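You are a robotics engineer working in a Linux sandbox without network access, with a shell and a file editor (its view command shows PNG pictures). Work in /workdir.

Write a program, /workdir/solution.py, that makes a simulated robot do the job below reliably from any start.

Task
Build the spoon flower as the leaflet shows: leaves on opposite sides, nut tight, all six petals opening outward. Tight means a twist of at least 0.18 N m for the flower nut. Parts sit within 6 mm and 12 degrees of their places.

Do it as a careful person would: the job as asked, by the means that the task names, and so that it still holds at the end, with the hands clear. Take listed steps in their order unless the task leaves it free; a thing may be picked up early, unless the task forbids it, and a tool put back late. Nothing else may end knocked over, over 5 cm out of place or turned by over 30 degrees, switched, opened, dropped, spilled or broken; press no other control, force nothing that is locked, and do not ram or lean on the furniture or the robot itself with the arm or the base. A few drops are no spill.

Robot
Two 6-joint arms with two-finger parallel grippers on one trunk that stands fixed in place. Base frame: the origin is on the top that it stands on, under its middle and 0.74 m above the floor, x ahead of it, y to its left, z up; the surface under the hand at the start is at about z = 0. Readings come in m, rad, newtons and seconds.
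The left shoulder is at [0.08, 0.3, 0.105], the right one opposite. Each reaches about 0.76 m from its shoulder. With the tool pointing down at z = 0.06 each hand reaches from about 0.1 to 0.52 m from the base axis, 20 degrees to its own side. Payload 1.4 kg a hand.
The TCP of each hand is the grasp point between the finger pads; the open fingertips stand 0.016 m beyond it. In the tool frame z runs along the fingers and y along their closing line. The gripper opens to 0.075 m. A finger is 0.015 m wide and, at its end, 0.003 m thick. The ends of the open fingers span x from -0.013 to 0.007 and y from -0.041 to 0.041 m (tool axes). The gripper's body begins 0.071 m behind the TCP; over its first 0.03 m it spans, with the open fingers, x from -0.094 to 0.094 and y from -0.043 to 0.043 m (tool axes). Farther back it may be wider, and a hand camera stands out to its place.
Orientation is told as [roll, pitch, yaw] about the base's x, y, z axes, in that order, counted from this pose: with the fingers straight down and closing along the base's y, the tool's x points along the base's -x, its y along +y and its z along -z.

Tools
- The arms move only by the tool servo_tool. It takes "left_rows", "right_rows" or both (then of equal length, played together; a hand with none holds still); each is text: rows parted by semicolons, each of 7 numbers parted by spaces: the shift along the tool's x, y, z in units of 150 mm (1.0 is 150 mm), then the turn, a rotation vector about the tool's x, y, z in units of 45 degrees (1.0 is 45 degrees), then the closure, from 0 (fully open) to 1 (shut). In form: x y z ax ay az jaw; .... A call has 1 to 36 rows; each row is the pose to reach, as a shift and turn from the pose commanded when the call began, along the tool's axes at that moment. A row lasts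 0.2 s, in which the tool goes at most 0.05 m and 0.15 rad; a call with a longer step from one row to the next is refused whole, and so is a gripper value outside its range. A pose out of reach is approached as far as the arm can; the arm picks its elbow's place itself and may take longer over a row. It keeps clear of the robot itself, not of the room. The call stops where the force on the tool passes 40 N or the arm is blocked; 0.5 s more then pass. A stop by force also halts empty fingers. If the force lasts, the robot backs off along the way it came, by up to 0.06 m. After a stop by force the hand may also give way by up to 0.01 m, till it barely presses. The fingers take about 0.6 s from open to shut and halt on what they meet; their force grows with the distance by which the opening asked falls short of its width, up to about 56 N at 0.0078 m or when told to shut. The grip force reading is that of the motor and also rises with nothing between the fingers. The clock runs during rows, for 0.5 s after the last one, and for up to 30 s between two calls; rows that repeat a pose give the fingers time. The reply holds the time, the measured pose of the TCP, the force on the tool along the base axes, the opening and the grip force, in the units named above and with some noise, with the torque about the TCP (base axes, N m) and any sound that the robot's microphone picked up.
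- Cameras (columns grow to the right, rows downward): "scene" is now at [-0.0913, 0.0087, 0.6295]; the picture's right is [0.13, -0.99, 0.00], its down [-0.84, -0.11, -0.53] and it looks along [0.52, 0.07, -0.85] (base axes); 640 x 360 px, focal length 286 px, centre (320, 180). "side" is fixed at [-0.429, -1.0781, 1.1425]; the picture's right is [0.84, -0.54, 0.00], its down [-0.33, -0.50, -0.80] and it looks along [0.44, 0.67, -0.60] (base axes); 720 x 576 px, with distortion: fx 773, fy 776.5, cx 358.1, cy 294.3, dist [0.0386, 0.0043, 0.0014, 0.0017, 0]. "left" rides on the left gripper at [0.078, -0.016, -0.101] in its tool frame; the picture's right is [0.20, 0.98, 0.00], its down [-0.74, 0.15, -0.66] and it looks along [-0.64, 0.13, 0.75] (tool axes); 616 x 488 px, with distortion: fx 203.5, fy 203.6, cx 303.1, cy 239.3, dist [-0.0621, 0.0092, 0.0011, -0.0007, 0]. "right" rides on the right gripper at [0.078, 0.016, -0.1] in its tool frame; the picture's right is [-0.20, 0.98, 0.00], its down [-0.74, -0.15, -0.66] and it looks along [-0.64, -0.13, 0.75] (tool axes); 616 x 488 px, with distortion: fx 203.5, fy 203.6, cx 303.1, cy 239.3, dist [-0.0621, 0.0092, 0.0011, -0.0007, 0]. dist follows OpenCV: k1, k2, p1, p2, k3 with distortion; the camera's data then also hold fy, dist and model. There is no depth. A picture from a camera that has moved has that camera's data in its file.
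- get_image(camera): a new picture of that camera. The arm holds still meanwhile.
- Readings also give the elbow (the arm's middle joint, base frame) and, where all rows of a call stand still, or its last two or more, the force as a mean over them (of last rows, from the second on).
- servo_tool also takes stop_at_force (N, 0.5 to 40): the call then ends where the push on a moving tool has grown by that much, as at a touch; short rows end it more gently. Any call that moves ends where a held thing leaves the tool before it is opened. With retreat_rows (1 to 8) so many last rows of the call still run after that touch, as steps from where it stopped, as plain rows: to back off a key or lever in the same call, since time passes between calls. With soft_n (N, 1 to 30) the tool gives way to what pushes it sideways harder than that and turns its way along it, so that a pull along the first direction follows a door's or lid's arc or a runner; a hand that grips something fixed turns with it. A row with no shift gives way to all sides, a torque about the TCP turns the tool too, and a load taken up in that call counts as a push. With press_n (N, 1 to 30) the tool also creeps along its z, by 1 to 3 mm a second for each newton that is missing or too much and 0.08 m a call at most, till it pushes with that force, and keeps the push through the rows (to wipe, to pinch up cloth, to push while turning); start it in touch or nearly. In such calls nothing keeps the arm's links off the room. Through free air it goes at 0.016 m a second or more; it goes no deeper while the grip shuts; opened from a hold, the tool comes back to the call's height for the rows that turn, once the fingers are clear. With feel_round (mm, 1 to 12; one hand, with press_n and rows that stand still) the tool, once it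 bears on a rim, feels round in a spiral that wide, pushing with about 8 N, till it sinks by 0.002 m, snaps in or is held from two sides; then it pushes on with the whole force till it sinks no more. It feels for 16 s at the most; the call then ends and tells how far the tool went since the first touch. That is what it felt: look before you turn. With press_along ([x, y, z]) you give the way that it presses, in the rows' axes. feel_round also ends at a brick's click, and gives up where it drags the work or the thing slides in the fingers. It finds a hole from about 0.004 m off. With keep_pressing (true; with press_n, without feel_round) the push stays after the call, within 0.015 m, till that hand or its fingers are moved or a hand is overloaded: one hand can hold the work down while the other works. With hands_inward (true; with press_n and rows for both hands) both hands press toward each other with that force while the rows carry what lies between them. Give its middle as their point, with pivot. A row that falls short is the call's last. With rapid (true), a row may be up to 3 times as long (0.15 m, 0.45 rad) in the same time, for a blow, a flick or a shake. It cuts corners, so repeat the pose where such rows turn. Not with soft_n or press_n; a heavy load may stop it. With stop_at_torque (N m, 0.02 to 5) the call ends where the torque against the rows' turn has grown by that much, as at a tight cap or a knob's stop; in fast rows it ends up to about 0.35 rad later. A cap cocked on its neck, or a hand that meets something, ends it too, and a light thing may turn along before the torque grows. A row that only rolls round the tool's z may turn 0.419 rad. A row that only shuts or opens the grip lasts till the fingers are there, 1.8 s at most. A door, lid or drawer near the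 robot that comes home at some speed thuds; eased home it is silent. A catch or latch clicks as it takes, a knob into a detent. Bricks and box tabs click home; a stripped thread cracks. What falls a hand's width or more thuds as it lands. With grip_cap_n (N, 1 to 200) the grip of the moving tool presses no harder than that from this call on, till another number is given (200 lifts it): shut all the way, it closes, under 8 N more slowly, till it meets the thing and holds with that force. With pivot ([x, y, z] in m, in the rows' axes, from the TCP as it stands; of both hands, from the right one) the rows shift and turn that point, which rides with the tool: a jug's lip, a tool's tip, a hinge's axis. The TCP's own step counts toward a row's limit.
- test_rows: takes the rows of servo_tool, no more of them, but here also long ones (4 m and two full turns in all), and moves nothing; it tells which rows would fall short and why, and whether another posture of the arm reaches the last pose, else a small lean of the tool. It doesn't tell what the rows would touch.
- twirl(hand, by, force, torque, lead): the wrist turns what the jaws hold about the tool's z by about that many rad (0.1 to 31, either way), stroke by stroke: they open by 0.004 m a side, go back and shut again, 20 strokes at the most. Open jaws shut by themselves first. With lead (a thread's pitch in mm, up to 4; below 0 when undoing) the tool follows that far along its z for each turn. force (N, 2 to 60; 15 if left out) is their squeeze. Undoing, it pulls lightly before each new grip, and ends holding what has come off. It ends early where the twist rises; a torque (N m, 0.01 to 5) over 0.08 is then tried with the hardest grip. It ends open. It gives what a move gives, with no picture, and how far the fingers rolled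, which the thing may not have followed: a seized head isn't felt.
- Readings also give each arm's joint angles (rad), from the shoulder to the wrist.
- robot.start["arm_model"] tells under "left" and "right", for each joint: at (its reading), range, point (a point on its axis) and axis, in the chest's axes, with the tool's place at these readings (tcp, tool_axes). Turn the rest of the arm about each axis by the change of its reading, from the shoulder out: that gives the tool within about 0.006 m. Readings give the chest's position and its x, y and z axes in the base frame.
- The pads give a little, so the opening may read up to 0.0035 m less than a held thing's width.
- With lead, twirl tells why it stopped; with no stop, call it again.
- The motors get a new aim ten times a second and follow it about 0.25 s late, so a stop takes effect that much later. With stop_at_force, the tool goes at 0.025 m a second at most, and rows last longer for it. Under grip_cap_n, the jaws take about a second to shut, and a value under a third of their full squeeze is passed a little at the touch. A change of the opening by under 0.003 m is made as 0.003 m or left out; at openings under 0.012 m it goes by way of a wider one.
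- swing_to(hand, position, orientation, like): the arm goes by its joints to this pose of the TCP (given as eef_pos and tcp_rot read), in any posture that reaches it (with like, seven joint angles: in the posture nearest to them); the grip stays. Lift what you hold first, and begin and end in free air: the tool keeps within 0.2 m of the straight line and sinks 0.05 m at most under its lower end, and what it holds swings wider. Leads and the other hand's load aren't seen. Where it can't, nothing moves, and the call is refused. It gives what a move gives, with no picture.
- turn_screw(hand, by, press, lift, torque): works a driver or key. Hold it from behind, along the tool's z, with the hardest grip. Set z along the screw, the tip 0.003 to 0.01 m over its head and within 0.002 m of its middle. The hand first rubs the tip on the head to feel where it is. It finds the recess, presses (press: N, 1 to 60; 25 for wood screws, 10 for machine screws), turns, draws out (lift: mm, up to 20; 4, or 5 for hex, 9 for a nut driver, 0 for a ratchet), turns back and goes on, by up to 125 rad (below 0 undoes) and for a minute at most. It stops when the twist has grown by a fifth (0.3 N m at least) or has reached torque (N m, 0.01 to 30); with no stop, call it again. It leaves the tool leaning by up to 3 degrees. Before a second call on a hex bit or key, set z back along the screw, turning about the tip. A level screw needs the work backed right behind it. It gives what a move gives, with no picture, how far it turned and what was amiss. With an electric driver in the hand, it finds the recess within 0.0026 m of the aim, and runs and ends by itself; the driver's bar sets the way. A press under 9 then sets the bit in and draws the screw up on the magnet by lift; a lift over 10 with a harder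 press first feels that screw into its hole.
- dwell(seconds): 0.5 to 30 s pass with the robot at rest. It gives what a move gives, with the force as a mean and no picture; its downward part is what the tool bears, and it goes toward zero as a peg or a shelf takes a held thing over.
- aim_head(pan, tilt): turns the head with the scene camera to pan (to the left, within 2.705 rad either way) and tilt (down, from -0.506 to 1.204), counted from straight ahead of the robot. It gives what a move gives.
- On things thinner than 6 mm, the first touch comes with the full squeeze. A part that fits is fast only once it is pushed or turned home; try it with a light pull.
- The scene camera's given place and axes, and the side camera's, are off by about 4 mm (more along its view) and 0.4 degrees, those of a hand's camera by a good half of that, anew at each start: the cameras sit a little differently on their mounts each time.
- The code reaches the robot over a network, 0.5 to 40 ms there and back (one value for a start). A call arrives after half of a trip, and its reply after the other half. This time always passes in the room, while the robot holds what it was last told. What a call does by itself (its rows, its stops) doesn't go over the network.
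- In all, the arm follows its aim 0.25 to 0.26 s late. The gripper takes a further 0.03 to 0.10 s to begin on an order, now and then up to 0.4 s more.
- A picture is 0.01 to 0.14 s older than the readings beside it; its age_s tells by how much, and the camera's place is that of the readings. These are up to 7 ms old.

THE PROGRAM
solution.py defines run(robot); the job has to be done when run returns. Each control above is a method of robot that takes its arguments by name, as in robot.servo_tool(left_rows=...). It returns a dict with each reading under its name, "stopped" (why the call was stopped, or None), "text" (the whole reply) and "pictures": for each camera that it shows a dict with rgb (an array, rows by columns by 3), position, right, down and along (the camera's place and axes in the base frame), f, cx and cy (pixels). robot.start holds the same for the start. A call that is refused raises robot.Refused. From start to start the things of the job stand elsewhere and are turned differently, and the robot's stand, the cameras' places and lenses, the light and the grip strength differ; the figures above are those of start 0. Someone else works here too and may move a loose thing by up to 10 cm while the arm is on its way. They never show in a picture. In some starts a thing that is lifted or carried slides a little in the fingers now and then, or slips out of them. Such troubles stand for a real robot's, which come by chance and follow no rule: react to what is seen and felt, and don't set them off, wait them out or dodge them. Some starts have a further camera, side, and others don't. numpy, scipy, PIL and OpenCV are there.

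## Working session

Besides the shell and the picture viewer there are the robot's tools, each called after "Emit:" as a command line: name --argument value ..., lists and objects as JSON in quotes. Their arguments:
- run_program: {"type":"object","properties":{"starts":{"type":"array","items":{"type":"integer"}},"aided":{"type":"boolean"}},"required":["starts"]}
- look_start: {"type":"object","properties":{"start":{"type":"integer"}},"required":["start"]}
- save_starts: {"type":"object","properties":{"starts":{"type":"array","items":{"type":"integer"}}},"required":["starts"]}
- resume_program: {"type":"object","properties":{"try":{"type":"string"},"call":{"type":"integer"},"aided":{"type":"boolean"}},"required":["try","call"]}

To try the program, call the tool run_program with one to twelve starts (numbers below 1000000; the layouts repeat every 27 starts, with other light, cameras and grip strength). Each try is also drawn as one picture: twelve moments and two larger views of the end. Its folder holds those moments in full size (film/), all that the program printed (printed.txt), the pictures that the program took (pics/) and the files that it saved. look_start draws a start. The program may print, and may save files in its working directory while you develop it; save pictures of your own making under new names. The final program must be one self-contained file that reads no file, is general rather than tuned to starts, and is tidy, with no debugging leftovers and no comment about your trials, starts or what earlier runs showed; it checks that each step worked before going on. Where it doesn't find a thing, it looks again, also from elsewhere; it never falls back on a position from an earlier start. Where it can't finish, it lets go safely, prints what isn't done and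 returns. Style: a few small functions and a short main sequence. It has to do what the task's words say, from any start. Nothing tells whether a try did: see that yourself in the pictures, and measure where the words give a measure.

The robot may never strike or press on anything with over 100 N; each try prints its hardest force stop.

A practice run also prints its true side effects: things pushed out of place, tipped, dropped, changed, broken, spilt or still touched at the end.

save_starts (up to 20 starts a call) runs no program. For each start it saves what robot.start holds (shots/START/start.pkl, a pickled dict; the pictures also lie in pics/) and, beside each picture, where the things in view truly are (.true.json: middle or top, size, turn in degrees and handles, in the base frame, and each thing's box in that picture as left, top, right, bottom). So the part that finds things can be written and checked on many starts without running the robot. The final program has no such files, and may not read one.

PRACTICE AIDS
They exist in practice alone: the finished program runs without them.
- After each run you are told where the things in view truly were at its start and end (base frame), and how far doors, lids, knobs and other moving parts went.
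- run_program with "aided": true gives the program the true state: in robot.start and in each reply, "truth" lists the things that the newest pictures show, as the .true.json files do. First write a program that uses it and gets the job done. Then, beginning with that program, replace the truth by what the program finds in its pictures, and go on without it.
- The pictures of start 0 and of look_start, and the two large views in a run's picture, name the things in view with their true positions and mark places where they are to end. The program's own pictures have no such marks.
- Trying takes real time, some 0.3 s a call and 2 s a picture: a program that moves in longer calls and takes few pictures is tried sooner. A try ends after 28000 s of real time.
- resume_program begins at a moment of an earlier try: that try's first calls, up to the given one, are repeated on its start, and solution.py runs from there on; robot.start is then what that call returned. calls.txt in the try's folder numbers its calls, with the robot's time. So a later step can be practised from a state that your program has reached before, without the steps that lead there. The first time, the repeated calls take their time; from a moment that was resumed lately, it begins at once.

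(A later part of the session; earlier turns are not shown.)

Emit:
run_program --starts '[298,300,304,308,312,318,319,320,321]' --aided false

```text
start 298: the program ran to its end; ended at 5347 s after 2006 calls; force stops 0; side effects: none; picture: runs/063_start298/film.png
truly, at the start (base frame, m): stem sleeve middle [0.334, 0.009, 0.018], turned -8.0 degrees; stem sleeve middle [0.257, 0.33, 0.018], turned -46.0 degrees; stem sleeve middle [0.244, 0.379, 0.018], turned 150.0 degrees; spoon leaf middle [0.294, 0.113, 0.026], turned -179.0 degrees; spoon leaf middle [0.184, 0.204, 0.012], turned 96.0 degrees; petal holder middle [0.482, 0.002, 0.009], turned 86.0 degrees; centre disc middle [0.13, 0.052, 0.004], turned 177.0 degrees; spoon petal middle [0.401, 0.487, 0.013], turned 44.0 degrees; spoon petal middle [0.493, 0.481, 0.011], turned 122.0 degrees; spoon petal middle [0.174, 0.569, 0.003], turned 161.0 degrees; spoon petal middle [0.409, 0.567, 0.011], turned -66.0 degrees; spoon petal middle [0.482, 0.332, 0.003], turned 60.0 degrees; spoon petal middle [0.468, 0.604, 0.0], turned -64.0 degrees; flower nut middle [0.18, 0.379, 0.013], turned 11.0 degrees; roller guard middle [0.368, -0.33, 0.106], turned -90.0 degrees; shaft nut middle [0.368, -0.33, 0.082], turned -90.0 degrees
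truly, at the end (base frame, m): stem sleeve middle [0.36, 0.296, 0.086], turned -44.0 degrees; stem sleeve middle [0.36, 0.295, 0.038], turned -86.0 degrees; stem sleeve middle [0.359, 0.295, 0.134], turned 60.0 degrees; spoon leaf middle [0.36, 0.256, 0.079], turned -90.0 degrees; spoon leaf middle [0.36, 0.334, 0.127], turned 89.0 degrees; petal holder middle [0.36, 0.295, 0.161], turned 87.0 degrees; centre disc middle [0.359, 0.295, 0.174], turned -79.0 degrees; spoon petal middle [0.321, 0.275, 0.193], turned -153.0 degrees; spoon petal middle [0.397, 0.271, 0.193], turned -33.0 degrees; spoon petal middle [0.323, 0.319, 0.193], turned 147.0 degrees; spoon petal middle [0.399, 0.314, 0.193], turned 27.0 degrees; spoon petal middle [0.362, 0.339, 0.193], turned 87.0 degrees; spoon petal middle [0.357, 0.251, 0.193], turned -93.0 degrees; flower nut middle [0.36, 0.295, 0.191], turned 12.0 degrees; guard nut middle [0.368, -0.378, 0.108], turned -90.0 degrees; roller guard middle [0.368, -0.33, 0.106], turned -90.0 degrees
Trouble: the left arm stopped in row 7 (left hand): the held thing left the tool; the commanded pose is now the measured one.
Trouble: the petal has to be found anew.
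The flower is built.

start 300: the program ran to its end; ended at 4649 s after 1791 calls; force stops 0; side effects: none; picture: runs/063_start300/film.png
truly, at the start (base frame, m): stem sleeve middle [0.412, -0.257, 0.018], turned 81.0 degrees; stem sleeve middle [0.169, -0.241, 0.018], turned -133.0 degrees; stem sleeve middle [0.104, 0.003, 0.018], turned -78.0 degrees; spoon leaf middle [0.455, -0.047, 0.022], turned -81.0 degrees; spoon leaf middle [0.378, -0.093, 0.022], turned 107.0 degrees; petal holder middle [0.355, -0.237, 0.009], turned -85.0 degrees; centre disc middle [0.527, -0.145, 0.009], turned -175.0 degrees; spoon petal middle [0.16, -0.031, 0.003], turned -139.0 degrees; spoon petal middle [0.592, 0.352, 0.003], turned 122.0 degrees; spoon petal middle [0.498, 0.381, 0.003], turned 159.0 degrees; spoon petal middle [0.177, 0.338, 0.003], turned 16.0 degrees; spoon petal middle [0.186, 0.065, 0.003], turned 59.0 degrees; spoon petal middle [0.464, 0.129, 0.003], turned -21.0 degrees; flower nut middle [0.186, 0.134, 0.013], turned -84.0 degrees; spool nut middle [0.38, -0.4, 0.098], turned -90.0 degrees; petal board middle [0.37, 0.28, 0.012], turned -90.0 degrees
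truly, at the end (base frame, m): stem sleeve middle [0.36, 0.095, 0.134], turned -11.0 degrees; stem sleeve middle [0.36, 0.096, 0.086], turned -91.0 degrees; stem sleeve middle [0.36, 0.095, 0.038], turned 18.0 degrees; spoon leaf middle [0.363, 0.134, 0.127], turned 85.0 degrees; spoon leaf middle [0.358, 0.057, 0.079], turned -93.0 degrees; petal holder middle [0.36, 0.095, 0.161], turned -99.0 degrees; centre disc middle [0.359, 0.095, 0.174], turned -84.0 degrees; spoon petal middle [0.401, 0.111, 0.193], turned 21.0 degrees; spoon petal middle [0.318, 0.08, 0.193], turned -159.0 degrees; spoon petal middle [0.394, 0.067, 0.193], turned -39.0 degrees; spoon petal middle [0.366, 0.138, 0.193], turned 81.0 degrees; spoon petal middle [0.325, 0.122, 0.193], turned 141.0 degrees; spoon petal middle [0.353, 0.052, 0.193], turned -99.0 degrees; flower nut middle [0.36, 0.095, 0.191], turned -53.0 degrees; spool nut middle [0.38, -0.4, 0.098], turned -90.0 degrees; roller guard middle [0.368, -0.53, 0.106], turned -90.0 degrees
The flower is built.

start 304: the program ran to its end; ended at 8264 s after 3210 calls; force stops 0; side effects: none; picture: runs/063_start304/film.png
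truly, at the start (base frame, m): stem sleeve middle [0.378, 0.211, 0.008], turned 179.0 degrees; stem sleeve middle [0.495, 0.447, 0.018], turned -164.0 degrees; stem sleeve middle [0.548, 0.184, 0.018], turned 163.0 degrees; spoon leaf middle [0.297, 0.256, 0.026], turned 178.0 degrees; spoon leaf middle [0.165, 0.253, 0.012], turned 97.0 degrees; petal holder middle [0.208, 0.138, 0.009], turned -39.0 degrees; centre disc middle [0.221, 0.373, 0.009], turned 60.0 degrees; spoon petal middle [0.257, 0.589, 0.007], turned -90.0 degrees; spoon petal middle [0.152, 0.703, 0.003], turned 157.0 degrees; spoon petal middle [0.206, 0.464, 0.003], turned 23.0 degrees; spoon petal middle [0.412, 0.646, 0.013], turned -94.0 degrees; spoon petal middle [0.464, 0.491, 0.003], turned -171.0 degrees; spoon petal middle [0.144, 0.56, 0.003], turned 58.0 degrees; flower nut middle [0.159, 0.771, 0.013], turned -138.0 degrees; stem parts board middle [0.375, 0.315, 0.011], turned -90.0 degrees; guard nut middle [0.368, -0.178, 0.108], turned -90.0 degrees
truly, at the end (base frame, m): stem sleeve middle [0.36, 0.494, 0.134], turned -133.0 degrees; stem sleeve middle [0.36, 0.494, 0.038], turned -178.0 degrees; stem sleeve middle [0.36, 0.495, 0.086], turned -141.0 degrees; spoon leaf middle [0.36, 0.456, 0.079], turned -90.0 degrees; spoon leaf middle [0.362, 0.533, 0.127], turned 87.0 degrees; petal holder middle [0.36, 0.495, 0.161], turned 25.0 degrees; centre disc middle [0.36, 0.494, 0.174], turned -59.0 degrees; spoon petal middle [0.395, 0.469, 0.193], turned -35.0 degrees; spoon petal middle [0.324, 0.519, 0.193], turned 145.0 degrees; spoon petal middle [0.452, 0.532, 0.003], turned 22.0 degrees; spoon petal middle [0.4, 0.513, 0.193], turned 25.0 degrees; spoon petal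 middle [0.32, 0.476, 0.193], turned -155.0 degrees; spoon petal middle [0.364, 0.538, 0.193], turned 85.0 degrees; flower nut middle [0.36, 0.495, 0.191], turned 109.0 degrees; guard nut middle [0.368, -0.178, 0.108], turned -90.0 degrees; flower stand middle [0.36, 0.495, 0.095], turned -90.0 degrees
Trouble: the petal is not in its place.
Trouble: no way to move a petal.
Trouble: no way to move a petal.
Trouble: no way to move a petal.
Trouble: no way to move a petal.
Trouble: no way to move a petal.
Trouble: no way to move a petal.
Trouble: no way to move a petal.
Not done: petal (step 14)

start 308: the program ran to its end; ended at 7788 s after 2849 calls; force stops 0; side effects: none; picture: runs/063_start308/film.png
truly, at the start (base frame, m): stem sleeve middle [0.228, 0.373, 0.018], turned 68.0 degrees; stem sleeve middle [0.42, 0.196, 0.028], turned 146.0 degrees; stem sleeve middle [0.191, 0.32, 0.018], turned -87.0 degrees; spoon leaf middle [0.184, 0.078, 0.012], turned -23.0 degrees; spoon leaf middle [0.144, 0.386, 0.012], turned -140.0 degrees; petal holder middle [0.376, 0.059, 0.009], turned 80.0 degrees; centre disc middle [0.272, 0.454, 0.004], turned 75.0 degrees; spoon petal middle [0.274, 0.671, 0.003], turned 170.0 degrees; spoon petal middle [0.606, 0.649, 0.003], turned -70.0 degrees; spoon petal middle [0.078, 0.584, 0.003], turned -164.0 degrees; spoon petal middle [0.358, 0.525, 0.015], turned -44.0 degrees; spoon petal middle [0.484, 0.371, 0.003], turned 1.0 degrees; spoon petal middle [0.454, 0.572, 0.013], turned -44.0 degrees; flower nut middle [0.125, 0.508, 0.013], turned 95.0 degrees; guard nut middle [0.368, -0.278, 0.108], turned -90.0 degrees; roller guard middle [0.368, -0.23, 0.106], turned -90.0 degrees
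truly, at the end (base frame, m): stem sleeve middle [0.36, 0.395, 0.038], turned 119.0 degrees; stem sleeve middle [0.36, 0.395, 0.086], turned -107.0 degrees; stem sleeve middle [0.361, 0.395, 0.134], turned -13.0 degrees; spoon leaf middle [0.36, 0.357, 0.079], turned -90.0 degrees; spoon leaf middle [0.361, 0.434, 0.127], turned 89.0 degrees; petal holder middle [0.36, 0.395, 0.161], turned -154.0 degrees; centre disc middle [0.36, 0.395, 0.174], turned 18.0 degrees; spoon petal middle [0.4, 0.412, 0.193], turned 26.0 degrees; spoon petal middle [0.563, 0.563, 0.005], turned -62.0 degrees; spoon petal middle [0.396, 0.37, 0.193], turned -34.0 degrees; spoon petal middle [0.32, 0.376, 0.193], turned -154.0 degrees; spoon petal middle [0.363, 0.439, 0.193], turned 86.0 degrees; spoon petal middle [0.324, 0.42, 0.193], turned 146.0 degrees; flower nut middle [0.36, 0.395, 0.191], turned -36.0 degrees; worn roller middle [0.31, -0.385, 0.008], turned -90.0 degrees; guard nut middle [0.368, -0.278, 0.108], turned -90.0 degrees
Trouble: the left arm stopped in row 8 (left hand): the held thing left the tool; the commanded pose is now the measured one.
Trouble: the petal is not in the left hand as it should be.
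Trouble: the petal is not in the left hand as it should be.
Trouble: the petal is not in the left hand as it should be.
Trouble: the petal is not in the left hand as it should be.
Trouble: there is no petal that can be taken.
dev stop

start 312: the program ran to its end; ended at 6240 s after 2279 calls; force stops 0; side effects: none; picture: runs/063_start312/film.png
truly, at the start (base frame, m): stem sleeve middle [0.097, -0.033, 0.018], turned 138.0 degrees; stem sleeve middle [0.508, 0.127, 0.018], turned 164.0 degrees; stem sleeve middle [0.492, 0.061, 0.018], turned 29.0 degrees; spoon leaf middle [0.151, 0.062, 0.012], turned -84.0 degrees; spoon leaf middle [0.344, -0.037, 0.022], turned -43.0 degrees; petal holder middle [0.453, -0.229, 0.009], turned 160.0 degrees; centre disc middle [0.458, 0.137, 0.004], turned 25.0 degrees; spoon petal middle [0.434, 0.273, 0.013], turned -159.0 degrees; spoon petal middle [0.302, 0.177, 0.007], turned -79.0 degrees; spoon petal middle [0.47, 0.221, 0.013], turned 51.0 degrees; spoon petal middle [0.166, -0.022, 0.003], turned -111.0 degrees; spoon petal middle [0.292, 0.38, 0.003], turned -178.0 degrees; spoon petal middle [0.25, 0.086, 0.003], turned -105.0 degrees; flower nut middle [0.355, -0.245, 0.013], turned 81.0 degrees; spool nut middle [0.38, -0.4, 0.098], turned -90.0 degrees; petal board middle [0.366, 0.259, 0.012], turned -88.0 degrees
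truly, at the end (base frame, m): stem sleeve middle [0.349, 0.091, 0.038], turned -147.0 degrees; stem sleeve middle [0.35, 0.091, 0.134], turned -166.0 degrees; stem sleeve middle [0.349, 0.091, 0.086], turned 54.0 degrees; spoon leaf middle [0.358, 0.053, 0.079], turned -79.0 degrees; spoon leaf middle [0.343, 0.129, 0.127], turned 100.0 degrees; petal holder middle [0.35, 0.091, 0.161], turned -83.0 degrees; centre disc middle [0.35, 0.09, 0.174], turned 116.0 degrees; spoon petal middle [0.39, 0.073, 0.193], turned -23.0 degrees; spoon petal middle [0.316, 0.063, 0.193], turned -143.0 degrees; spoon petal middle [0.356, 0.047, 0.193], turned -83.0 degrees; spoon petal middle [0.309, 0.106, 0.193], turned 157.0 degrees; spoon petal middle [0.345, 0.134, 0.193], turned 97.0 degrees; spoon petal middle [0.386, 0.115, 0.193], turned 37.0 degrees; flower nut middle [0.35, 0.091, 0.191], turned 74.0 degrees; spool nut middle [0.38, -0.4, 0.098], turned -90.0 degrees; roller guard middle [0.368, -0.53, 0.106], turned -90.0 degrees
Trouble: the disc is no longer where it was.
Trouble: the petal is not in the right hand as it should be.
The flower is built.

start 318: the program ran to its end; ended at 4561 s after 1773 calls; force stops 0; side effects: none; picture: runs/063_start318/film.png
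truly, at the start (base frame, m): stem sleeve middle [0.237, 0.402, 0.018], turned 137.0 degrees; stem sleeve middle [0.461, 0.267, 0.028], turned -21.0 degrees; stem sleeve middle [0.123, 0.258, 0.018], turned -127.0 degrees; spoon leaf middle [0.346, 0.058, 0.012], turned 150.0 degrees; spoon leaf middle [0.282, 0.179, 0.022], turned 79.0 degrees; petal holder middle [0.488, 0.085, 0.009], turned -176.0 degrees; centre disc middle [0.232, 0.267, 0.013], turned -11.0 degrees; spoon petal middle [0.174, 0.59, 0.003], turned 21.0 degrees; spoon petal middle [0.119, 0.493, 0.003], turned -168.0 degrees; spoon petal middle [0.495, 0.559, 0.013], turned -74.0 degrees; spoon petal middle [0.168, 0.393, 0.003], turned 31.0 degrees; spoon petal middle [0.104, 0.636, 0.003], turned 90.0 degrees; spoon petal middle [0.466, 0.421, 0.003], turned -157.0 degrees; flower nut middle [0.327, 0.482, 0.013], turned -103.0 degrees; guard nut middle [0.368, -0.278, 0.108], turned -90.0 degrees; roller guard middle [0.368, -0.23, 0.106], turned -90.0 degrees
truly, at the end (base frame, m): stem sleeve middle [0.36, 0.395, 0.038], turned 77.0 degrees; stem sleeve middle [0.359, 0.395, 0.086], turned -70.0 degrees; stem sleeve middle [0.36, 0.395, 0.134], turned 87.0 degrees; spoon leaf middle [0.361, 0.434, 0.127], turned 88.0 degrees; spoon leaf middle [0.36, 0.356, 0.079], turned -90.0 degrees; petal holder middle [0.36, 0.395, 0.161], turned -95.0 degrees; centre disc middle [0.36, 0.395, 0.174], turned 101.0 degrees; spoon petal middle [0.396, 0.37, 0.193], turned -35.0 degrees; spoon petal middle [0.324, 0.42, 0.193], turned 145.0 degrees; spoon petal middle [0.354, 0.351, 0.193], turned -95.0 degrees; spoon petal middle [0.4, 0.413, 0.193], turned 25.0 degrees; spoon petal middle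 [0.32, 0.376, 0.193], turned -155.0 degrees; spoon petal middle [0.364, 0.438, 0.193], turned 85.0 degrees; flower nut middle [0.36, 0.395, 0.191], turned -88.0 degrees; guard nut middle [0.368, -0.278, 0.108], turned -90.0 degrees; roller guard middle [0.368, -0.23, 0.106], turned -90.0 degrees
The flower is built.

start 319: the program ran to its end; ended at 8208 s after 3327 calls; force stops 0; side effects: none; picture: runs/063_start319/film.png
truly, at the start (base frame, m): stem sleeve middle [0.345, 0.156, 0.018], turned 109.0 degrees; stem sleeve middle [0.234, 0.535, 0.018], turned -53.0 degrees; stem sleeve middle [0.282, 0.481, 0.018], turned -92.0 degrees; spoon leaf middle [0.501, 0.358, 0.022], turned 73.0 degrees; spoon leaf middle [0.324, 0.343, 0.03], turned 70.0 degrees; petal holder middle [0.173, 0.209, 0.009], turned -91.0 degrees; centre disc middle [0.147, 0.471, 0.004], turned -79.0 degrees; spoon petal middle [0.387, 0.663, 0.018], turned -170.0 degrees; spoon petal middle [0.176, 0.55, 0.003], turned 45.0 degrees; spoon petal middle [0.224, 0.669, 0.007], turned 176.0 degrees; spoon petal middle [0.468, 0.531, 0.003], turned 88.0 degrees; spoon petal middle [0.088, 0.666, 0.003], turned -69.0 degrees; spoon petal middle [0.304, 0.649, 0.013], turned 153.0 degrees; flower nut middle [0.134, 0.384, 0.013], turned -155.0 degrees; guard nut middle [0.368, -0.178, 0.108], turned -90.0 degrees; scrap tray middle [0.44, -0.31, 0.015], turned -90.0 degrees
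truly, at the end (base frame, m): stem sleeve middle [0.361, 0.495, 0.134], turned 122.0 degrees; stem sleeve middle [0.36, 0.495, 0.086], turned -9.0 degrees; stem sleeve middle [0.36, 0.494, 0.038], turned -7.0 degrees; spoon leaf middle [0.359, 0.456, 0.079], turned -93.0 degrees; spoon leaf middle [0.363, 0.533, 0.127], turned 86.0 degrees; petal holder middle [0.36, 0.495, 0.161], turned 84.0 degrees; centre disc middle [0.359, 0.494, 0.174], turned -38.0 degrees; spoon petal middle [0.32, 0.477, 0.193], turned -156.0 degrees; spoon petal middle [0.364, 0.538, 0.193], turned 84.0 degrees; spoon petal middle [0.388, 0.545, 0.012], turned -24.0 degrees; spoon petal middle [0.325, 0.52, 0.193], turned 144.0 degrees; spoon petal middle [0.395, 0.468, 0.193], turned -36.0 degrees; spoon petal middle [0.303, 0.174, 0.003], turned -21.0 degrees; flower nut middle [0.36, 0.495, 0.191], turned 83.0 degrees; guard nut middle [0.368, -0.178, 0.108], turned -90.0 degrees; flower stand middle [0.36, 0.495, 0.095], turned -90.0 degrees
Trouble: the petal is not in its place.
Trouble: the petal has swung in the grip.
Trouble: the petal is not in its place.
Trouble: the petal has swung in the grip.
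dev stop

start 320: the program ran to its end; ended at 5577 s after 2122 calls; force stops 0; side effects: none; picture: runs/063_start320/film.png
truly, at the start (base frame, m): stem sleeve middle [0.504, 0.181, 0.018], turned 0.0 degrees; stem sleeve middle [0.408, 0.177, 0.018], turned 167.0 degrees; stem sleeve middle [0.131, -0.164, 0.018], turned 34.0 degrees; spoon leaf middle [0.361, -0.224, 0.012], turned -173.0 degrees; spoon leaf middle [0.375, -0.094, 0.023], turned 62.0 degrees; petal holder middle [0.465, -0.002, 0.019], turned 115.0 degrees; centre disc middle [0.26, 0.159, 0.004], turned 58.0 degrees; spoon petal middle [0.517, 0.36, 0.004], turned -71.0 degrees; spoon petal middle [0.34, 0.337, 0.014], turned -173.0 degrees; spoon petal middle [0.186, -0.021, 0.003], turned -169.0 degrees; spoon petal middle [0.142, 0.081, 0.003], turned -42.0 degrees; spoon petal middle [0.469, 0.109, 0.003], turned 131.0 degrees; spoon petal middle [0.217, 0.23, 0.01], turned -6.0 degrees; flower nut middle [0.177, -0.135, 0.013], turned 5.0 degrees; spool nut middle [0.38, -0.4, 0.098], turned -90.0 degrees; petal board middle [0.374, 0.289, 0.012], turned -91.0 degrees
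truly, at the end (base frame, m): stem sleeve middle [0.359, 0.095, 0.086], turned -14.0 degrees; stem sleeve middle [0.36, 0.095, 0.134], turned -95.0 degrees; stem sleeve middle [0.36, 0.095, 0.038], turned 164.0 degrees; spoon leaf middle [0.363, 0.134, 0.127], turned 86.0 degrees; spoon leaf middle [0.358, 0.057, 0.079], turned -92.0 degrees; petal holder middle [0.36, 0.095, 0.161], turned 141.0 degrees; centre disc middle [0.359, 0.095, 0.174], turned -43.0 degrees; spoon petal middle [0.319, 0.08, 0.193], turned -159.0 degrees; spoon petal middle [0.394, 0.068, 0.193], turned -39.0 degrees; spoon petal middle [0.367, 0.138, 0.193], turned 81.0 degrees; spoon petal middle [0.353, 0.052, 0.193], turned -99.0 degrees; spoon petal middle [0.401, 0.111, 0.193], turned 21.0 degrees; spoon petal middle [0.325, 0.122, 0.193], turned 141.0 degrees; flower nut middle [0.36, 0.095, 0.191], turned 71.0 degrees; spool nut middle [0.38, -0.4, 0.098], turned -90.0 degrees; roller guard middle [0.368, -0.53, 0.106], turned -90.0 degrees
Trouble: the petal is not in its place.
Trouble: the petal has to be found anew.
The flower is built.

start 321: the program ran to its end; ended at 4347 s after 1677 calls; force stops 0; side effects: none; picture: runs/063_start321/film.png
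truly, at the start (base frame, m): stem sleeve middle [0.139, -0.077, 0.018], turned 179.0 degrees; stem sleeve middle [0.323, -0.109, 0.028], turned 117.0 degrees; stem sleeve middle [0.208, 0.05, 0.018], turned -107.0 degrees; spoon leaf middle [0.398, 0.031, 0.012], turned 90.0 degrees; spoon leaf middle [0.431, -0.097, 0.034], turned 42.0 degrees; petal holder middle [0.179, -0.285, 0.009], turned -40.0 degrees; centre disc middle [0.338, -0.228, 0.011], turned 165.0 degrees; spoon petal middle [0.398, 0.17, 0.014], turned -32.0 degrees; spoon petal middle [0.124, 0.186, 0.008], turned 104.0 degrees; spoon petal middle [0.313, 0.331, 0.003], turned 27.0 degrees; spoon petal middle [0.417, 0.274, 0.013], turned -24.0 degrees; spoon petal middle [0.451, 0.09, 0.003], turned -89.0 degrees; spoon petal middle [0.248, 0.147, 0.007], turned -111.0 degrees; flower nut middle [0.118, 0.052, 0.013], turned 159.0 degrees; petal board middle [0.32, 0.23, 0.012], turned -90.0 degrees; spool nut middle [0.33, -0.45, 0.098], turned -90.0 degrees
truly, at the end (base frame, m): stem sleeve middle [0.31, 0.045, 0.038], turned -134.0 degrees; stem sleeve middle [0.31, 0.045, 0.086], turned 33.0 degrees; stem sleeve middle [0.31, 0.046, 0.134], turned -65.0 degrees; spoon leaf middle [0.311, 0.084, 0.127], turned 89.0 degrees; spoon leaf middle [0.31, 0.006, 0.079], turned -89.0 degrees; petal holder middle [0.31, 0.045, 0.161], turned 145.0 degrees; centre disc middle [0.31, 0.045, 0.174], turned 159.0 degrees; spoon petal middle [0.345, 0.02, 0.193], turned -35.0 degrees; spoon petal middle [0.274, 0.07, 0.193], turned 145.0 degrees; spoon petal middle [0.313, 0.089, 0.193], turned 85.0 degrees; spoon petal middle [0.306, 0.001, 0.193], turned -95.0 degrees; spoon petal middle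 [0.348, 0.066, 0.193], turned 25.0 degrees; spoon petal middle [0.27, 0.026, 0.193], turned -155.0 degrees; flower nut middle [0.31, 0.045, 0.191], turned -144.0 degrees; spool nut middle [0.33, -0.45, 0.098], turned -90.0 degrees; wire spool middle [0.33, -0.45, 0.068], turned -90.0 degrees
The flower is built.
```

```bash
cd /workdir; for s in 304 308 319; do echo "=== $s"; sed -n '/MOUNT 11/,$p' runs/063_start$s/log.txt | grep -v "near\|found\|hook error\|closer\|tour\|fixtures\|press" | sed 's/true-seen.*//' | cut -c1-150 | awk '/measure/{m++; if(m>0) {last=$0; next}} {if(last){print last " (x" m ")"; last=""; m=0}; print}' | head -75; done
```

```text
=== 304
 2897 c1787 v331 MOUNT 11 petal
 2900 c1787 v331   better place left 2 
 2900 c1787 v331   take left petal [150.27 704.61   3.36] tilt 2 rel 56 merit 7.9
 2918 c1805 v332    closed [55 55] gap 34.2 moved [-0.51 -0.03 -0.6   0.07  0.05 -0.27] miss [ 0.51 -0.    0.33]
 2919 c1806 v332   put left [144.35 -33.22   0.38]
 2939 c1817 v332   take right petal [180.8  -10.14   3.16] tilt 32 rel 90 merit 11.5
 2955 c1833 v333    closed [68 69] gap 5.0 moved [ 0.72 -1.1   1.99 -0.19  0.11  0.18] miss [ 0.24  0.   -0.21]
 2956 c1834 v333   hand over
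 2957 c1834 v333    meeting 18 [217.58  55.77 166.38] rel 45 0.007 0
 2979 c1849 v334    closed [58 58] gap 6.0 moved [-0.43 -1.62 -0.11 -1.57  0.97  0.59] miss [-0.14  0.    0.54]
 3005 c1865 v338   inspect [59 59 52 59 59 59 59 58 52] hold [ 0.2 -0.6  0.5  4.   1.6  0.2] 
 3012 c1868 v338   enter [62.06  1.21 81.39 67.9  34.92 -8.33]
 3074 c1900 v350    measure [39 55 56 56 55 54 55 40] off [ 0.76  0.73 -2.54  0.69 -0.23 -0.27] hold [-0.2 -0.9 -0.3  0.   0.7 -0. ]  (x4)
 3080 c1902 v350   lowered [-0.2   0.4  -0.01  0.03  0.11  0.12] [0.7 1.2]
 3093 c1912 v352   confirm 11 True [59 60 64 59 61 60 61 60] [-0.38  0.06 -0.62 -0.15  4.28  0.13] 
 3093 c1912 v352   mounted 196
 3093 c1912 v352 MOUNT 12 petal
 3094 c1912 v352   better place left 1 
 3094 c1912 v352   take left petal [204.01 465.36   2.73] tilt 26 rel 84 merit 7.2
 3115 c1932 v353    closed [59 59] gap 5.0 moved [ 0.64  0.13  1.62  0.31 -0.04  0.05] miss [0.47 0.   0.28]
 3116 c1933 v353   put left [224.65  79.86   0.38]
 3135 c1944 v353   take left petal [260.33 104.73   3.16] tilt 2 rel 60 merit 11.9
 3146 c1957 v354    closed [52 56] gap 34.2 moved [-0.62  0.15 -0.83 -0.13 -0.    0.13] miss [-0.96  0.    0.03]
 3187 c1982 v358   inspect [65 63 63 66 66 65 65 66 65] hold [ 0.6 -0.1 -1.8  0.5  2.3 -0.7] 
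 3195 c1986 v358   enter [ 36.56 -16.64 112.25  19.55   9.91   9.44]
 3251 c2028 v373 FAILED in measure the petal has swung in the grip ['measure'] [50 44 45 45 45 45 44 45] [] (x5)
 3283 c2045 v377   inspect [52 53 53 53 53 52 49 53 53] hold [  1.9  -2.8  12.7   6.8 -28.4  -2.7] 
 3291 c2049 v377   enter [ 36.45 -16.74 112.02  20.14   9.75   9.56]
 3416 c2127 v407    measure [35 38 36 39 40 37 39 39] off [ 0.43 -0.05 -2.52 -0.03 -0.78 -0.08] hold [ 0.3  0.5 -1.  -0.  -0.7  0. ]  (x10)
 3440 c2137 v407   lowered [ 0.9   1.    1.93  0.18 -0.18  0.05] [5.  3.9 3.7 3.8]
 3471 c2153 v411   HANGING None
 3471 c2153 v411   confirm 12 False [18 18 21 21 22 21 20 20]  
 3471 c2153 v411 FAILED in mount the petal is not in its place ['mount'] [] []
 3711 c2282 v451 SURVEY stand [358.52 495.67   0.25] yaw -90 pe70/157/58 pe51/91/58 235
 3712 c2282 v451 MOUNT 12 petal
 3713 c2282 v451   better place left 1 
 3713 c2282 v451   take left petal [411.11 646.82  13.21] tilt 28 rel 30 merit 4.5
 3739 c2304 v452    closed [60 60] gap 5.0 moved [-0.44 -0.2  -0.02  0.36 -0.22 -0.63] miss [-3.02 -0.   -2.37]
 3740 c2305 v452   put left [233.91  12.72   0.38]
 3757 c2315 v452   take left petal [194.84  -6.53   3.16] tilt 2 rel 60 merit 11.9
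 3769 c2329 v453    closed [54 54] gap 34.2 moved [-0.07 -0.47  0.37 -1.34  0.09  0.87] miss [-0.19  0.   -0.77]
 3793 c2345 v457   inspect [53 54 53 54 53 53 53 54 48] hold [ 1.1 -0.3 -0.8 -1.2  1.   0.1] 
 3800 c2348 v457   enter [ 37.39 -14.76 109.82  21.95  12.24   9.25]
 3865 c2380 v469    measure [39 51 53 52 53 52 52 33] off [ 0.85 -0.29 -6.57 -0.1  -0.05  2.77] hold [ 0.1  1.2  1.  -2.3 -0.6 -1.2]  (x4)
 3884 c2388 v469   lowered [ 1.96 -1.37 -0.32 -0.34  0.02  3.85] [ 5.6  5.9 -3.3  1. ]
 3895 c2397 v471   confirm 12 True [69 69 69 69 69 69 69 68] [-0.59 -0.96 -0.05 -0.96  4.4  -1.37] 
 3895 c2397 v471   mounted 183
 3895 c2397 v471 MOUNT 13 petal
 3896 c2397 v471 FAILED in better_place no way to move a petal ['better_place'] [] []
 4170 c2532 v511 SURVEY stand [358.52 495.67   0.25] yaw -90 pe51/91/58 269
 4170 c2532 v511 MOUNT 13 petal
 4171 c2532 v511 FAILED in better_place no way to move a petal ['better_place'] [50 47 25 26 51 35 29 32] []
 4402 c2663 v551 SURVEY stand [358.52 495.67   0.25] yaw -90 pe56/91/58 224
 4402 c2663 v551 MOUNT 13 petal
 4403 c2663 v551 FAILED in better_place no way to move a petal ['better_place'] [55 49 24 24 56 35 53 39] []
 4603 c2799 v591 SURVEY stand [358.52 495.67   0.25] yaw -90 pe50/92/58 195
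 4604 c2799 v591 MOUNT 13 petal
 4604 c2799 v591 FAILED in better_place no way to move a petal ['better_place'] [50 44 25 29 50 49 49 27] []
 4833 c2942 v633 SURVEY stand [358.52 495.67   0.25] yaw -90 pe50/91/58 222
 4833 c2942 v633 MOUNT 13 petal
 4834 c2942 v633 FAILED in better_place no way to move a petal ['better_place'] [40 36 34 35 41 31 35 37] []
 5053 c3080 v673 SURVEY stand [358.52 495.67   0.25] yaw -90 pe56/91/58 210
 5053 c3080 v673 MOUNT 13 petal
 5053 c3080 v673 FAILED in better_place no way to move a petal ['better_place'] [56 48 28 28 56 38 52 34] []
 5256 c3207 v713 SURVEY stand [358.52 495.67   0.25] yaw -90 pe59/91/58 196
 5256 c3207 v713 MOUNT 13 petal
 5257 c3207 v713 FAILED in better_place no way to move a petal ['better_place'] [59 51 25 27 59 46 36 50] []
 5263 c3210 v713 END [0, 1, 2, 3, 4, 5, 6, 7, 8, 9, 10, 11, 12] True cpu 873 MB 452
=== 308
 2338 c1396 v256 MOUNT 11 petal
 2339 c1396 v256   better place left 1 
 2339 c1396 v256   take left petal [451.73 572.36  12.57] tilt 38 rel 96 merit 5.5
 2353 c1409 v257    closed [79 79] gap 5.1 moved [ 0.44 -0.56  0.84  0.46  0.07 -0.27] miss [-0.29  0.   -0.29]
 2354 c1410 v257   put left [316.22  60.33   0.38]
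 2373 c1420 v257   take right petal [357.14  75.88   3.16] tilt 44 rel 102 merit 11.9
 2388 c1435 v258    closed [67 68] gap 5.1 moved [ 0.01 -0.75  0.34  0.22  0.09 -0.1 ] miss [-1.53  0.   -1.04]
 2390 c1436 v258   hand over
 2390 c1436 v258    meeting 19 [284.02  45.6  187.4 ] rel 45 0.007 0
 2412 c1449 v259    closed [54 51] gap 6.2 moved [-0.78 -1.    0.43 -0.99  1.64  1.66] miss [-0.54  0.    1.16]
 2439 c1465 v263   inspect [61 61 60 59 52 60 60 59 59] hold [ 0.1 -1.2  1.2  4.2  2.6  0.7] 
 2449 c1470 v263   enter [ 46.28 -17.35  98.76  64.41  27.31 -27.42]
 2499 c1503 v275    measure [61 59 54 66 50] off [ 0.6   0.92 -4.37  0.05 -0.4   0.14] hold [ 0.2  0.2  0.6  0.  -0.3 -0. ]  (x4)
 2501 c1505 v275   lowered [ 0.51  0.02 -0.12 -0.3  -0.24  0.17] [-0.6  1.2]
 2513 c1513 v277   confirm 11 True [56 64 58 46 58 63 63 60] [-0.29  0.34 -0.78 -0.43  3.3   1.27] 
 2513 c1513 v277   mounted 175
 2513 c1513 v277 MOUNT 12 petal
 2515 c1513 v277   better place left 2 
 2515 c1513 v277   take left petal [271.02 671.76   3.02] tilt 15 rel 72 merit 1.7
 2531 c1526 v278    closed [68 69] gap 5.1 moved [-0.74 -0.75 -1.04  0.32  0.17 -0.44] miss [0.22 0.   1.09]
 2533 c1527 v278   put left [207.93  -1.3    0.38]
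 2556 c1538 v278   take left petal [240.82  26.95   3.16] tilt 2 rel 60 merit 11.8
 2568 c1551 v279    closed [24 64] gap 34.3 moved [-0.07 -1.56 -0.5   1.46 -0.08 -1.01] miss [0.19 0.   0.59]
 2592 c1564 v283   inspect [57 56 42 47 57 57 56 57 36] hold [-0.  -0.6 -0.4 -0.8  0.3 -0.4] 
 2598 c1567 v283   enter [ 15.94 -22.24 114.96  28.64  -5.19  -3.51]
 2783 c1693 v331    measure [46 59 53 64 58] off [-0.42 -3.05 -3.25 -0.16 -0.43  0.01] hold [ 0.5 -0.7  0.1 -0.  -0.3 -0. ]  (x16)
 2799 c1700 v331   lowered [-0.61 -3.79  0.72 -0.36  0.22 -0.47] [4.3 3.1 2.9]
 2813 c1711 v333   confirm 12 True [70 70 70 70 71 69 70 70] [-0.03  0.   -0.1   3.47  4.78  0.77] 
 2813 c1711 v333   mounted 301
 2813 c1711 v333 MOUNT 13 petal
 2814 c1711 v333   better place left 1 
 2814 c1711 v333   take left petal [602.5  650.09   3.46] tilt 48 rel 66 merit -13.9
 2837 c1732 v334 FAILED in close_on the petal is not in the left hand as it should be ['close_on', 'check_hold'] [56 59] []
 3076 c1873 v374 SURVEY stand [357.6  395.03   0.28] yaw -91 pe63/348/58 234
 3076 c1873 v374 MOUNT 13 petal
 3078 c1873 v374   better place left 2 
 3078 c1873 v374   take left petal [609.62 644.2    3.39] tilt 51 rel 60 merit -17.0
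 3105 c1894 v375 FAILED in close_on the petal is not in the left hand as it should be ['close_on', 'check_hold'] [56 56] []
 3358 c2036 v415 SURVEY stand [357.6  395.03   0.28] yaw -91 pe60/351/68 248
 3358 c2036 v415 MOUNT 13 petal
 3364 c2036 v415   better place left 6 
 3364 c2036 v415   take left petal [618.55 640.16   5.21] tilt 58 rel 54 merit -18.3
 3399 c2060 v416 FAILED in close_on the petal is not in the left hand as it should be ['close_on', 'check_hold'] [40 39] []
 3823 c2229 v464 SURVEY stand [357.6  395.03   0.28] yaw -91 pe46/352/60 418
 3824 c2229 v464 MOUNT 13 petal
 3824 c2229 v464   better place left 1 
 3824 c2229 v464   take left petal [620.87 639.48   1.02] tilt 57 rel 42 merit -31.6
 3851 c2249 v465 FAILED in close_on the petal is not in the left hand as it should be ['close_on', 'check_hold'] [42 45] []
 4728 c2525 v543 SURVEY stand [357.6  395.03   0.28] yaw -91  869
 4728 c2525 v543 MISSING petal 1
 4772 c2546 v547   HANGING None
 4772 c2546 v547   confirm 13 False [17 20 18 16 16 15 19 17]  
 4772 c2546 v547 MOUNT 13 petal
 4772 c2546 v547 FAILED in fetch there is no petal that can be taken ['fetch'] [] []
 5630 c2850 v636 END [0, 1, 2, 3, 4, 5, 6, 7, 8, 9, 10, 11, 12] True cpu 1698 MB 562
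=== 319
 2793 c1751 v370 MOUNT 11 petal
 2794 c1751 v370   better place left 1 
 2794 c1751 v370   take left petal [308.81 192.46   3.02] tilt 44 rel 102 merit 7.9
 2809 c1765 v371    closed [68 68] gap 4.9 moved [ 0.08  1.34  0.26  0.32 -0.04 -0.09] miss [0.08 0.   0.58]
 2811 c1766 v371   put left [206.74  49.66   0.38]
 2822 c1774 v371   take right petal [250.06  43.68   3.16] tilt 44 rel 102 merit 11.9
 2833 c1786 v372    closed [58 57] gap 5.1 moved [ 0.36  0.57  0.24  0.66 -0.11 -0.06] miss [0.41 0.   0.82]
 2835 c1787 v372   hand over
 2835 c1787 v372    meeting 14 [304.47 119.27 216.99] rel 76 0.007 0
 2860 c1803 v373    closed [65 68] gap 6.5 moved [-0.64 -0.76 -1.29 -1.01  0.13  1.12] miss [ 0.33 -0.    0.06]
 2888 c1819 v377   inspect [59 61 61 61 56 55 61 48 61] hold [-0.4  1.  -1.2  3.4  0.9 -1.6] 
 2896 c1823 v377   enter [ 43.38 -33.9  132.82  10.68  -0.74 -36.91]
 2958 c1852 v386 FAILED in measure the petal has swung in the grip ['measure'] [39 44 45 42 42 48 44 41] [] (x3)
 3004 c1873 v390   inspect [60 62 61 57 60 62 61 62 58] hold [-1.6 -0.3  2.4  4.  24.8 -6. ] 
 3012 c1877 v390   enter [ 41.56 -34.57 133.47   9.5   -3.03 -36.97]
 3157 c1972 v423 FAILED in measure the petal has swung in the grip ['measure'] [41 49 50 49 49 50 49 35] [] (x11)
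 3201 c1995 v427   inspect [58 47 59 59 56 59 58 58 58] hold [  2.3  -0.6  -8.8   2.8 -10.6   2.6] 
 3207 c1998 v427   enter [ 42.62 -34.4  133.41   9.28  -2.51 -36.05]
 3262 c2028 v436 FAILED in measure the petal has swung in the grip ['measure'] [38 49 51 50 52 50 50 11] [] (x3)
 3268 c2029 v436   put left [462.44 110.43  -0.13]
 3541 c2185 v478 SURVEY stand [357.6  496.6    0.13] yaw -90 pe75/169/58 pe65/360/58 pe59/102/58 254
 3542 c2185 v478 MOUNT 11 petal
 3543 c2185 v478   better place left 1 
 3543 c2185 v478   take left petal [444.4  144.99   3.24] tilt 10 rel 48 merit 7.0
 3567 c2203 v479    closed [63 63] gap 34.2 moved [-0.09 -1.65 -0.1  -0.02 -0.01  0.03] miss [ 0.18 -0.    0.89]
 3568 c2204 v479   put left [238.07  -2.94   0.38]
 3579 c2212 v479   take right petal [243.83  38.8    3.16] tilt 26 rel 84 merit 11.2
 3595 c2229 v480    closed [49 51] gap 5.1 moved [-0.25 -1.07 -0.28  0.79 -0.03 -0.41] miss [-0.79  0.   -0.4 ]
 3597 c2230 v480   hand over
 3597 c2230 v480    meeting 19 [319.57  49.86 311.37] rel 45 0.007 0
 3618 c2243 v481    closed [42 72] gap 6.1 moved [ 0.6  -1.01 -1.12 -1.5   1.12  0.17] miss [-0.87  0.    1.39]
 3647 c2260 v485   inspect [56 54 56 49 56 55 56 56 56] hold [ 0.1  1.5 -0.8  3.5  1.2  0.3] 
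 3657 c2265 v485   enter [ 57.24   5.57  78.34  72.58  33.89 -13.59]
 3778 c2341 v515    measure [61 51 50 64 37] off [ 3.1   0.71 -6.2   0.5  -0.57  0.55] hold [-0.1  0.4  1.6  0.  -0.3 -0. ]  (x10)
 3779 c2342 v515   lowered [ 1.92 -0.1   0.76  0.18 -0.35  0.32] [0.5]
 3810 c2359 v519   HANGING None
 3810 c2359 v519   confirm 11 False [20 20 16 18 18 16 17 16]  
 3810 c2359 v519 FAILED in mount the petal is not in its place ['mount'] [] []
 4508 c2573 v580 SURVEY stand [357.6  496.6    0.13] yaw -90 pe74/169/58 pe56/102/58 pe57/52/77 691
 4509 c2573 v580 MOUNT 11 petal
 4511 c2573 v580   better place left 1 
 4511 c2573 v580   take left petal [465.45 532.83   3.08] tilt 14 rel 72 merit 6.2
 4527 c2589 v581    closed [66 66] gap 4.9 moved [ 0.44 -0.06  1.32  0.74 -0.11 -0.59] miss [-0.37  0.    0.62]
 4529 c2590 v581   put left [294.77 128.24   0.38]
 4537 c2597 v581   take right petal [330.47 152.8    3.16] tilt 44 rel 102 merit 11.9
 4550 c2613 v582    closed [65 66] gap 5.1 moved [ 0.07 -0.61  0.31  0.92 -0.08 -0.46] miss [1.31 0.   0.38]
 4551 c2614 v582   hand over
 4552 c2614 v582    meeting 16 [258.76 170.57  71.49] rel 85 0.007 1
 4574 c2630 v583    closed [55 65] gap 6.5 moved [-1.98 -0.14 -1.68  0.42  0.61  0.61] miss [-0.41 -0.   -0.6 ]
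 4605 c2646 v587   inspect [57 56 51 56 58 58 57 57 52] hold [-0.7 -0.8 -2.3  1.9 -0.3 -1.7] 
 4611 c2649 v587   enter [ 38.44 -37.79 143.31  -5.36 -11.42 -37.5 ]
 4625 c2659 v590 FAILED in measure the petal has swung in the grip ['measure'] [29 39 40 37 39 37 38 39] [] (x1)
 4655 c2678 v594   inspect [57 56 57 57 45 49 57 56 52] hold [ 0.5  3.1  2.6  0.2 12.5 -0.6] 
 4661 c2681 v594   enter [ 37.62 -38.11 143.23  -5.68 -12.58 -36.58]
 4675 c2690 v597 FAILED in measure the petal has swung in the grip ['measure'] [39 42 42 41 44 41 44 17] [] (x1)
 4700 c2704 v601   inspect [70 71 69 69 69 69 70 69 68] hold [ -3.9   5.2  -5.6  -3.2 -13.3  -1.3] 
 4709 c2708 v601   enter [ 41.06 -37.2  142.96  -6.41  -5.78 -34.66]
 4765 c2744 v613    measure [21 56 50 57 56 55 57 38] off [ 0.97  0.84 -3.96  0.78 -0.35  0.06] hold [ 0.2  0.4  0.3 -0.   0.  -0. ]  (x4)
 4776 c2749 v613   lowered [ 0.7   1.42 -2.33  0.82 -0.47  0.01] [2.5 3.2 2.6]
 4785 c2757 v615   confirm 11 True [63 62 63 63 62 63 63 63] [-0.44 -0.4  -0.5  -1.11  3.79  1.  ] 
 4785 c2757 v615   mounted 275
 4785 c2757 v615 MOUNT 12 petal
 4786 c2757 v615   better place left 1 
 4786 c2757 v615   take left petal [303.79 652.49  13.17] tilt 40 rel 18 merit 3.8
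 4804 c2772 v616    closed [54 56] gap 4.9 moved [-0.53 -0.74 -0.35 -0.6   0.1   0.39] miss [ 0.29  0.   -0.36]
 4806 c2773 v616   put left [119.9   15.67   0.38]
 4827 c2785 v616   take left petal [151.79  43.24   3.16] tilt 2 rel 60 merit 10.2
 4840 c2799 v617    closed [63 64] gap 34.2 moved [-0.41  1.45 -0.88  0.32  0.04 -0.04] miss [-0.09  0.   -0.16]
 4860 c2813 v621   inspect [69 62 69 57 67 70 68 68 68] hold [ 0.7  1.4 -0.9  1.5  0.9 -1. ] 
 4865 c2816 v621   enter [ 32.97 -10.84 107.8   27.14   6.99   7.25]
 5108 c2983 v678 FAILED in measure the petal has swung in the grip ['measure'] [43 51 50 50 53 51 49 49] [] (x19)
 5149 c3004 v682   inspect [57 52 57 57 56 51 54 54 57] hold [ 0.6  0.3 -1.1  6.5 -5.7  5.8] 
 5155 c3007 v682   enter [ 32.3  -12.03 109.55  24.35   5.46   5.73]
 5308 c3101 v718 FAILED in measure the petal has swung in the grip ['measure'] [24 40 39 40 38 39 42 22] [] (x12)
 5337 c3122 v722   inspect [51 51 51 51 50 36 49 51 38] hold [-11.8   2.9   8.9  12.9  12.8   6.7] 
```

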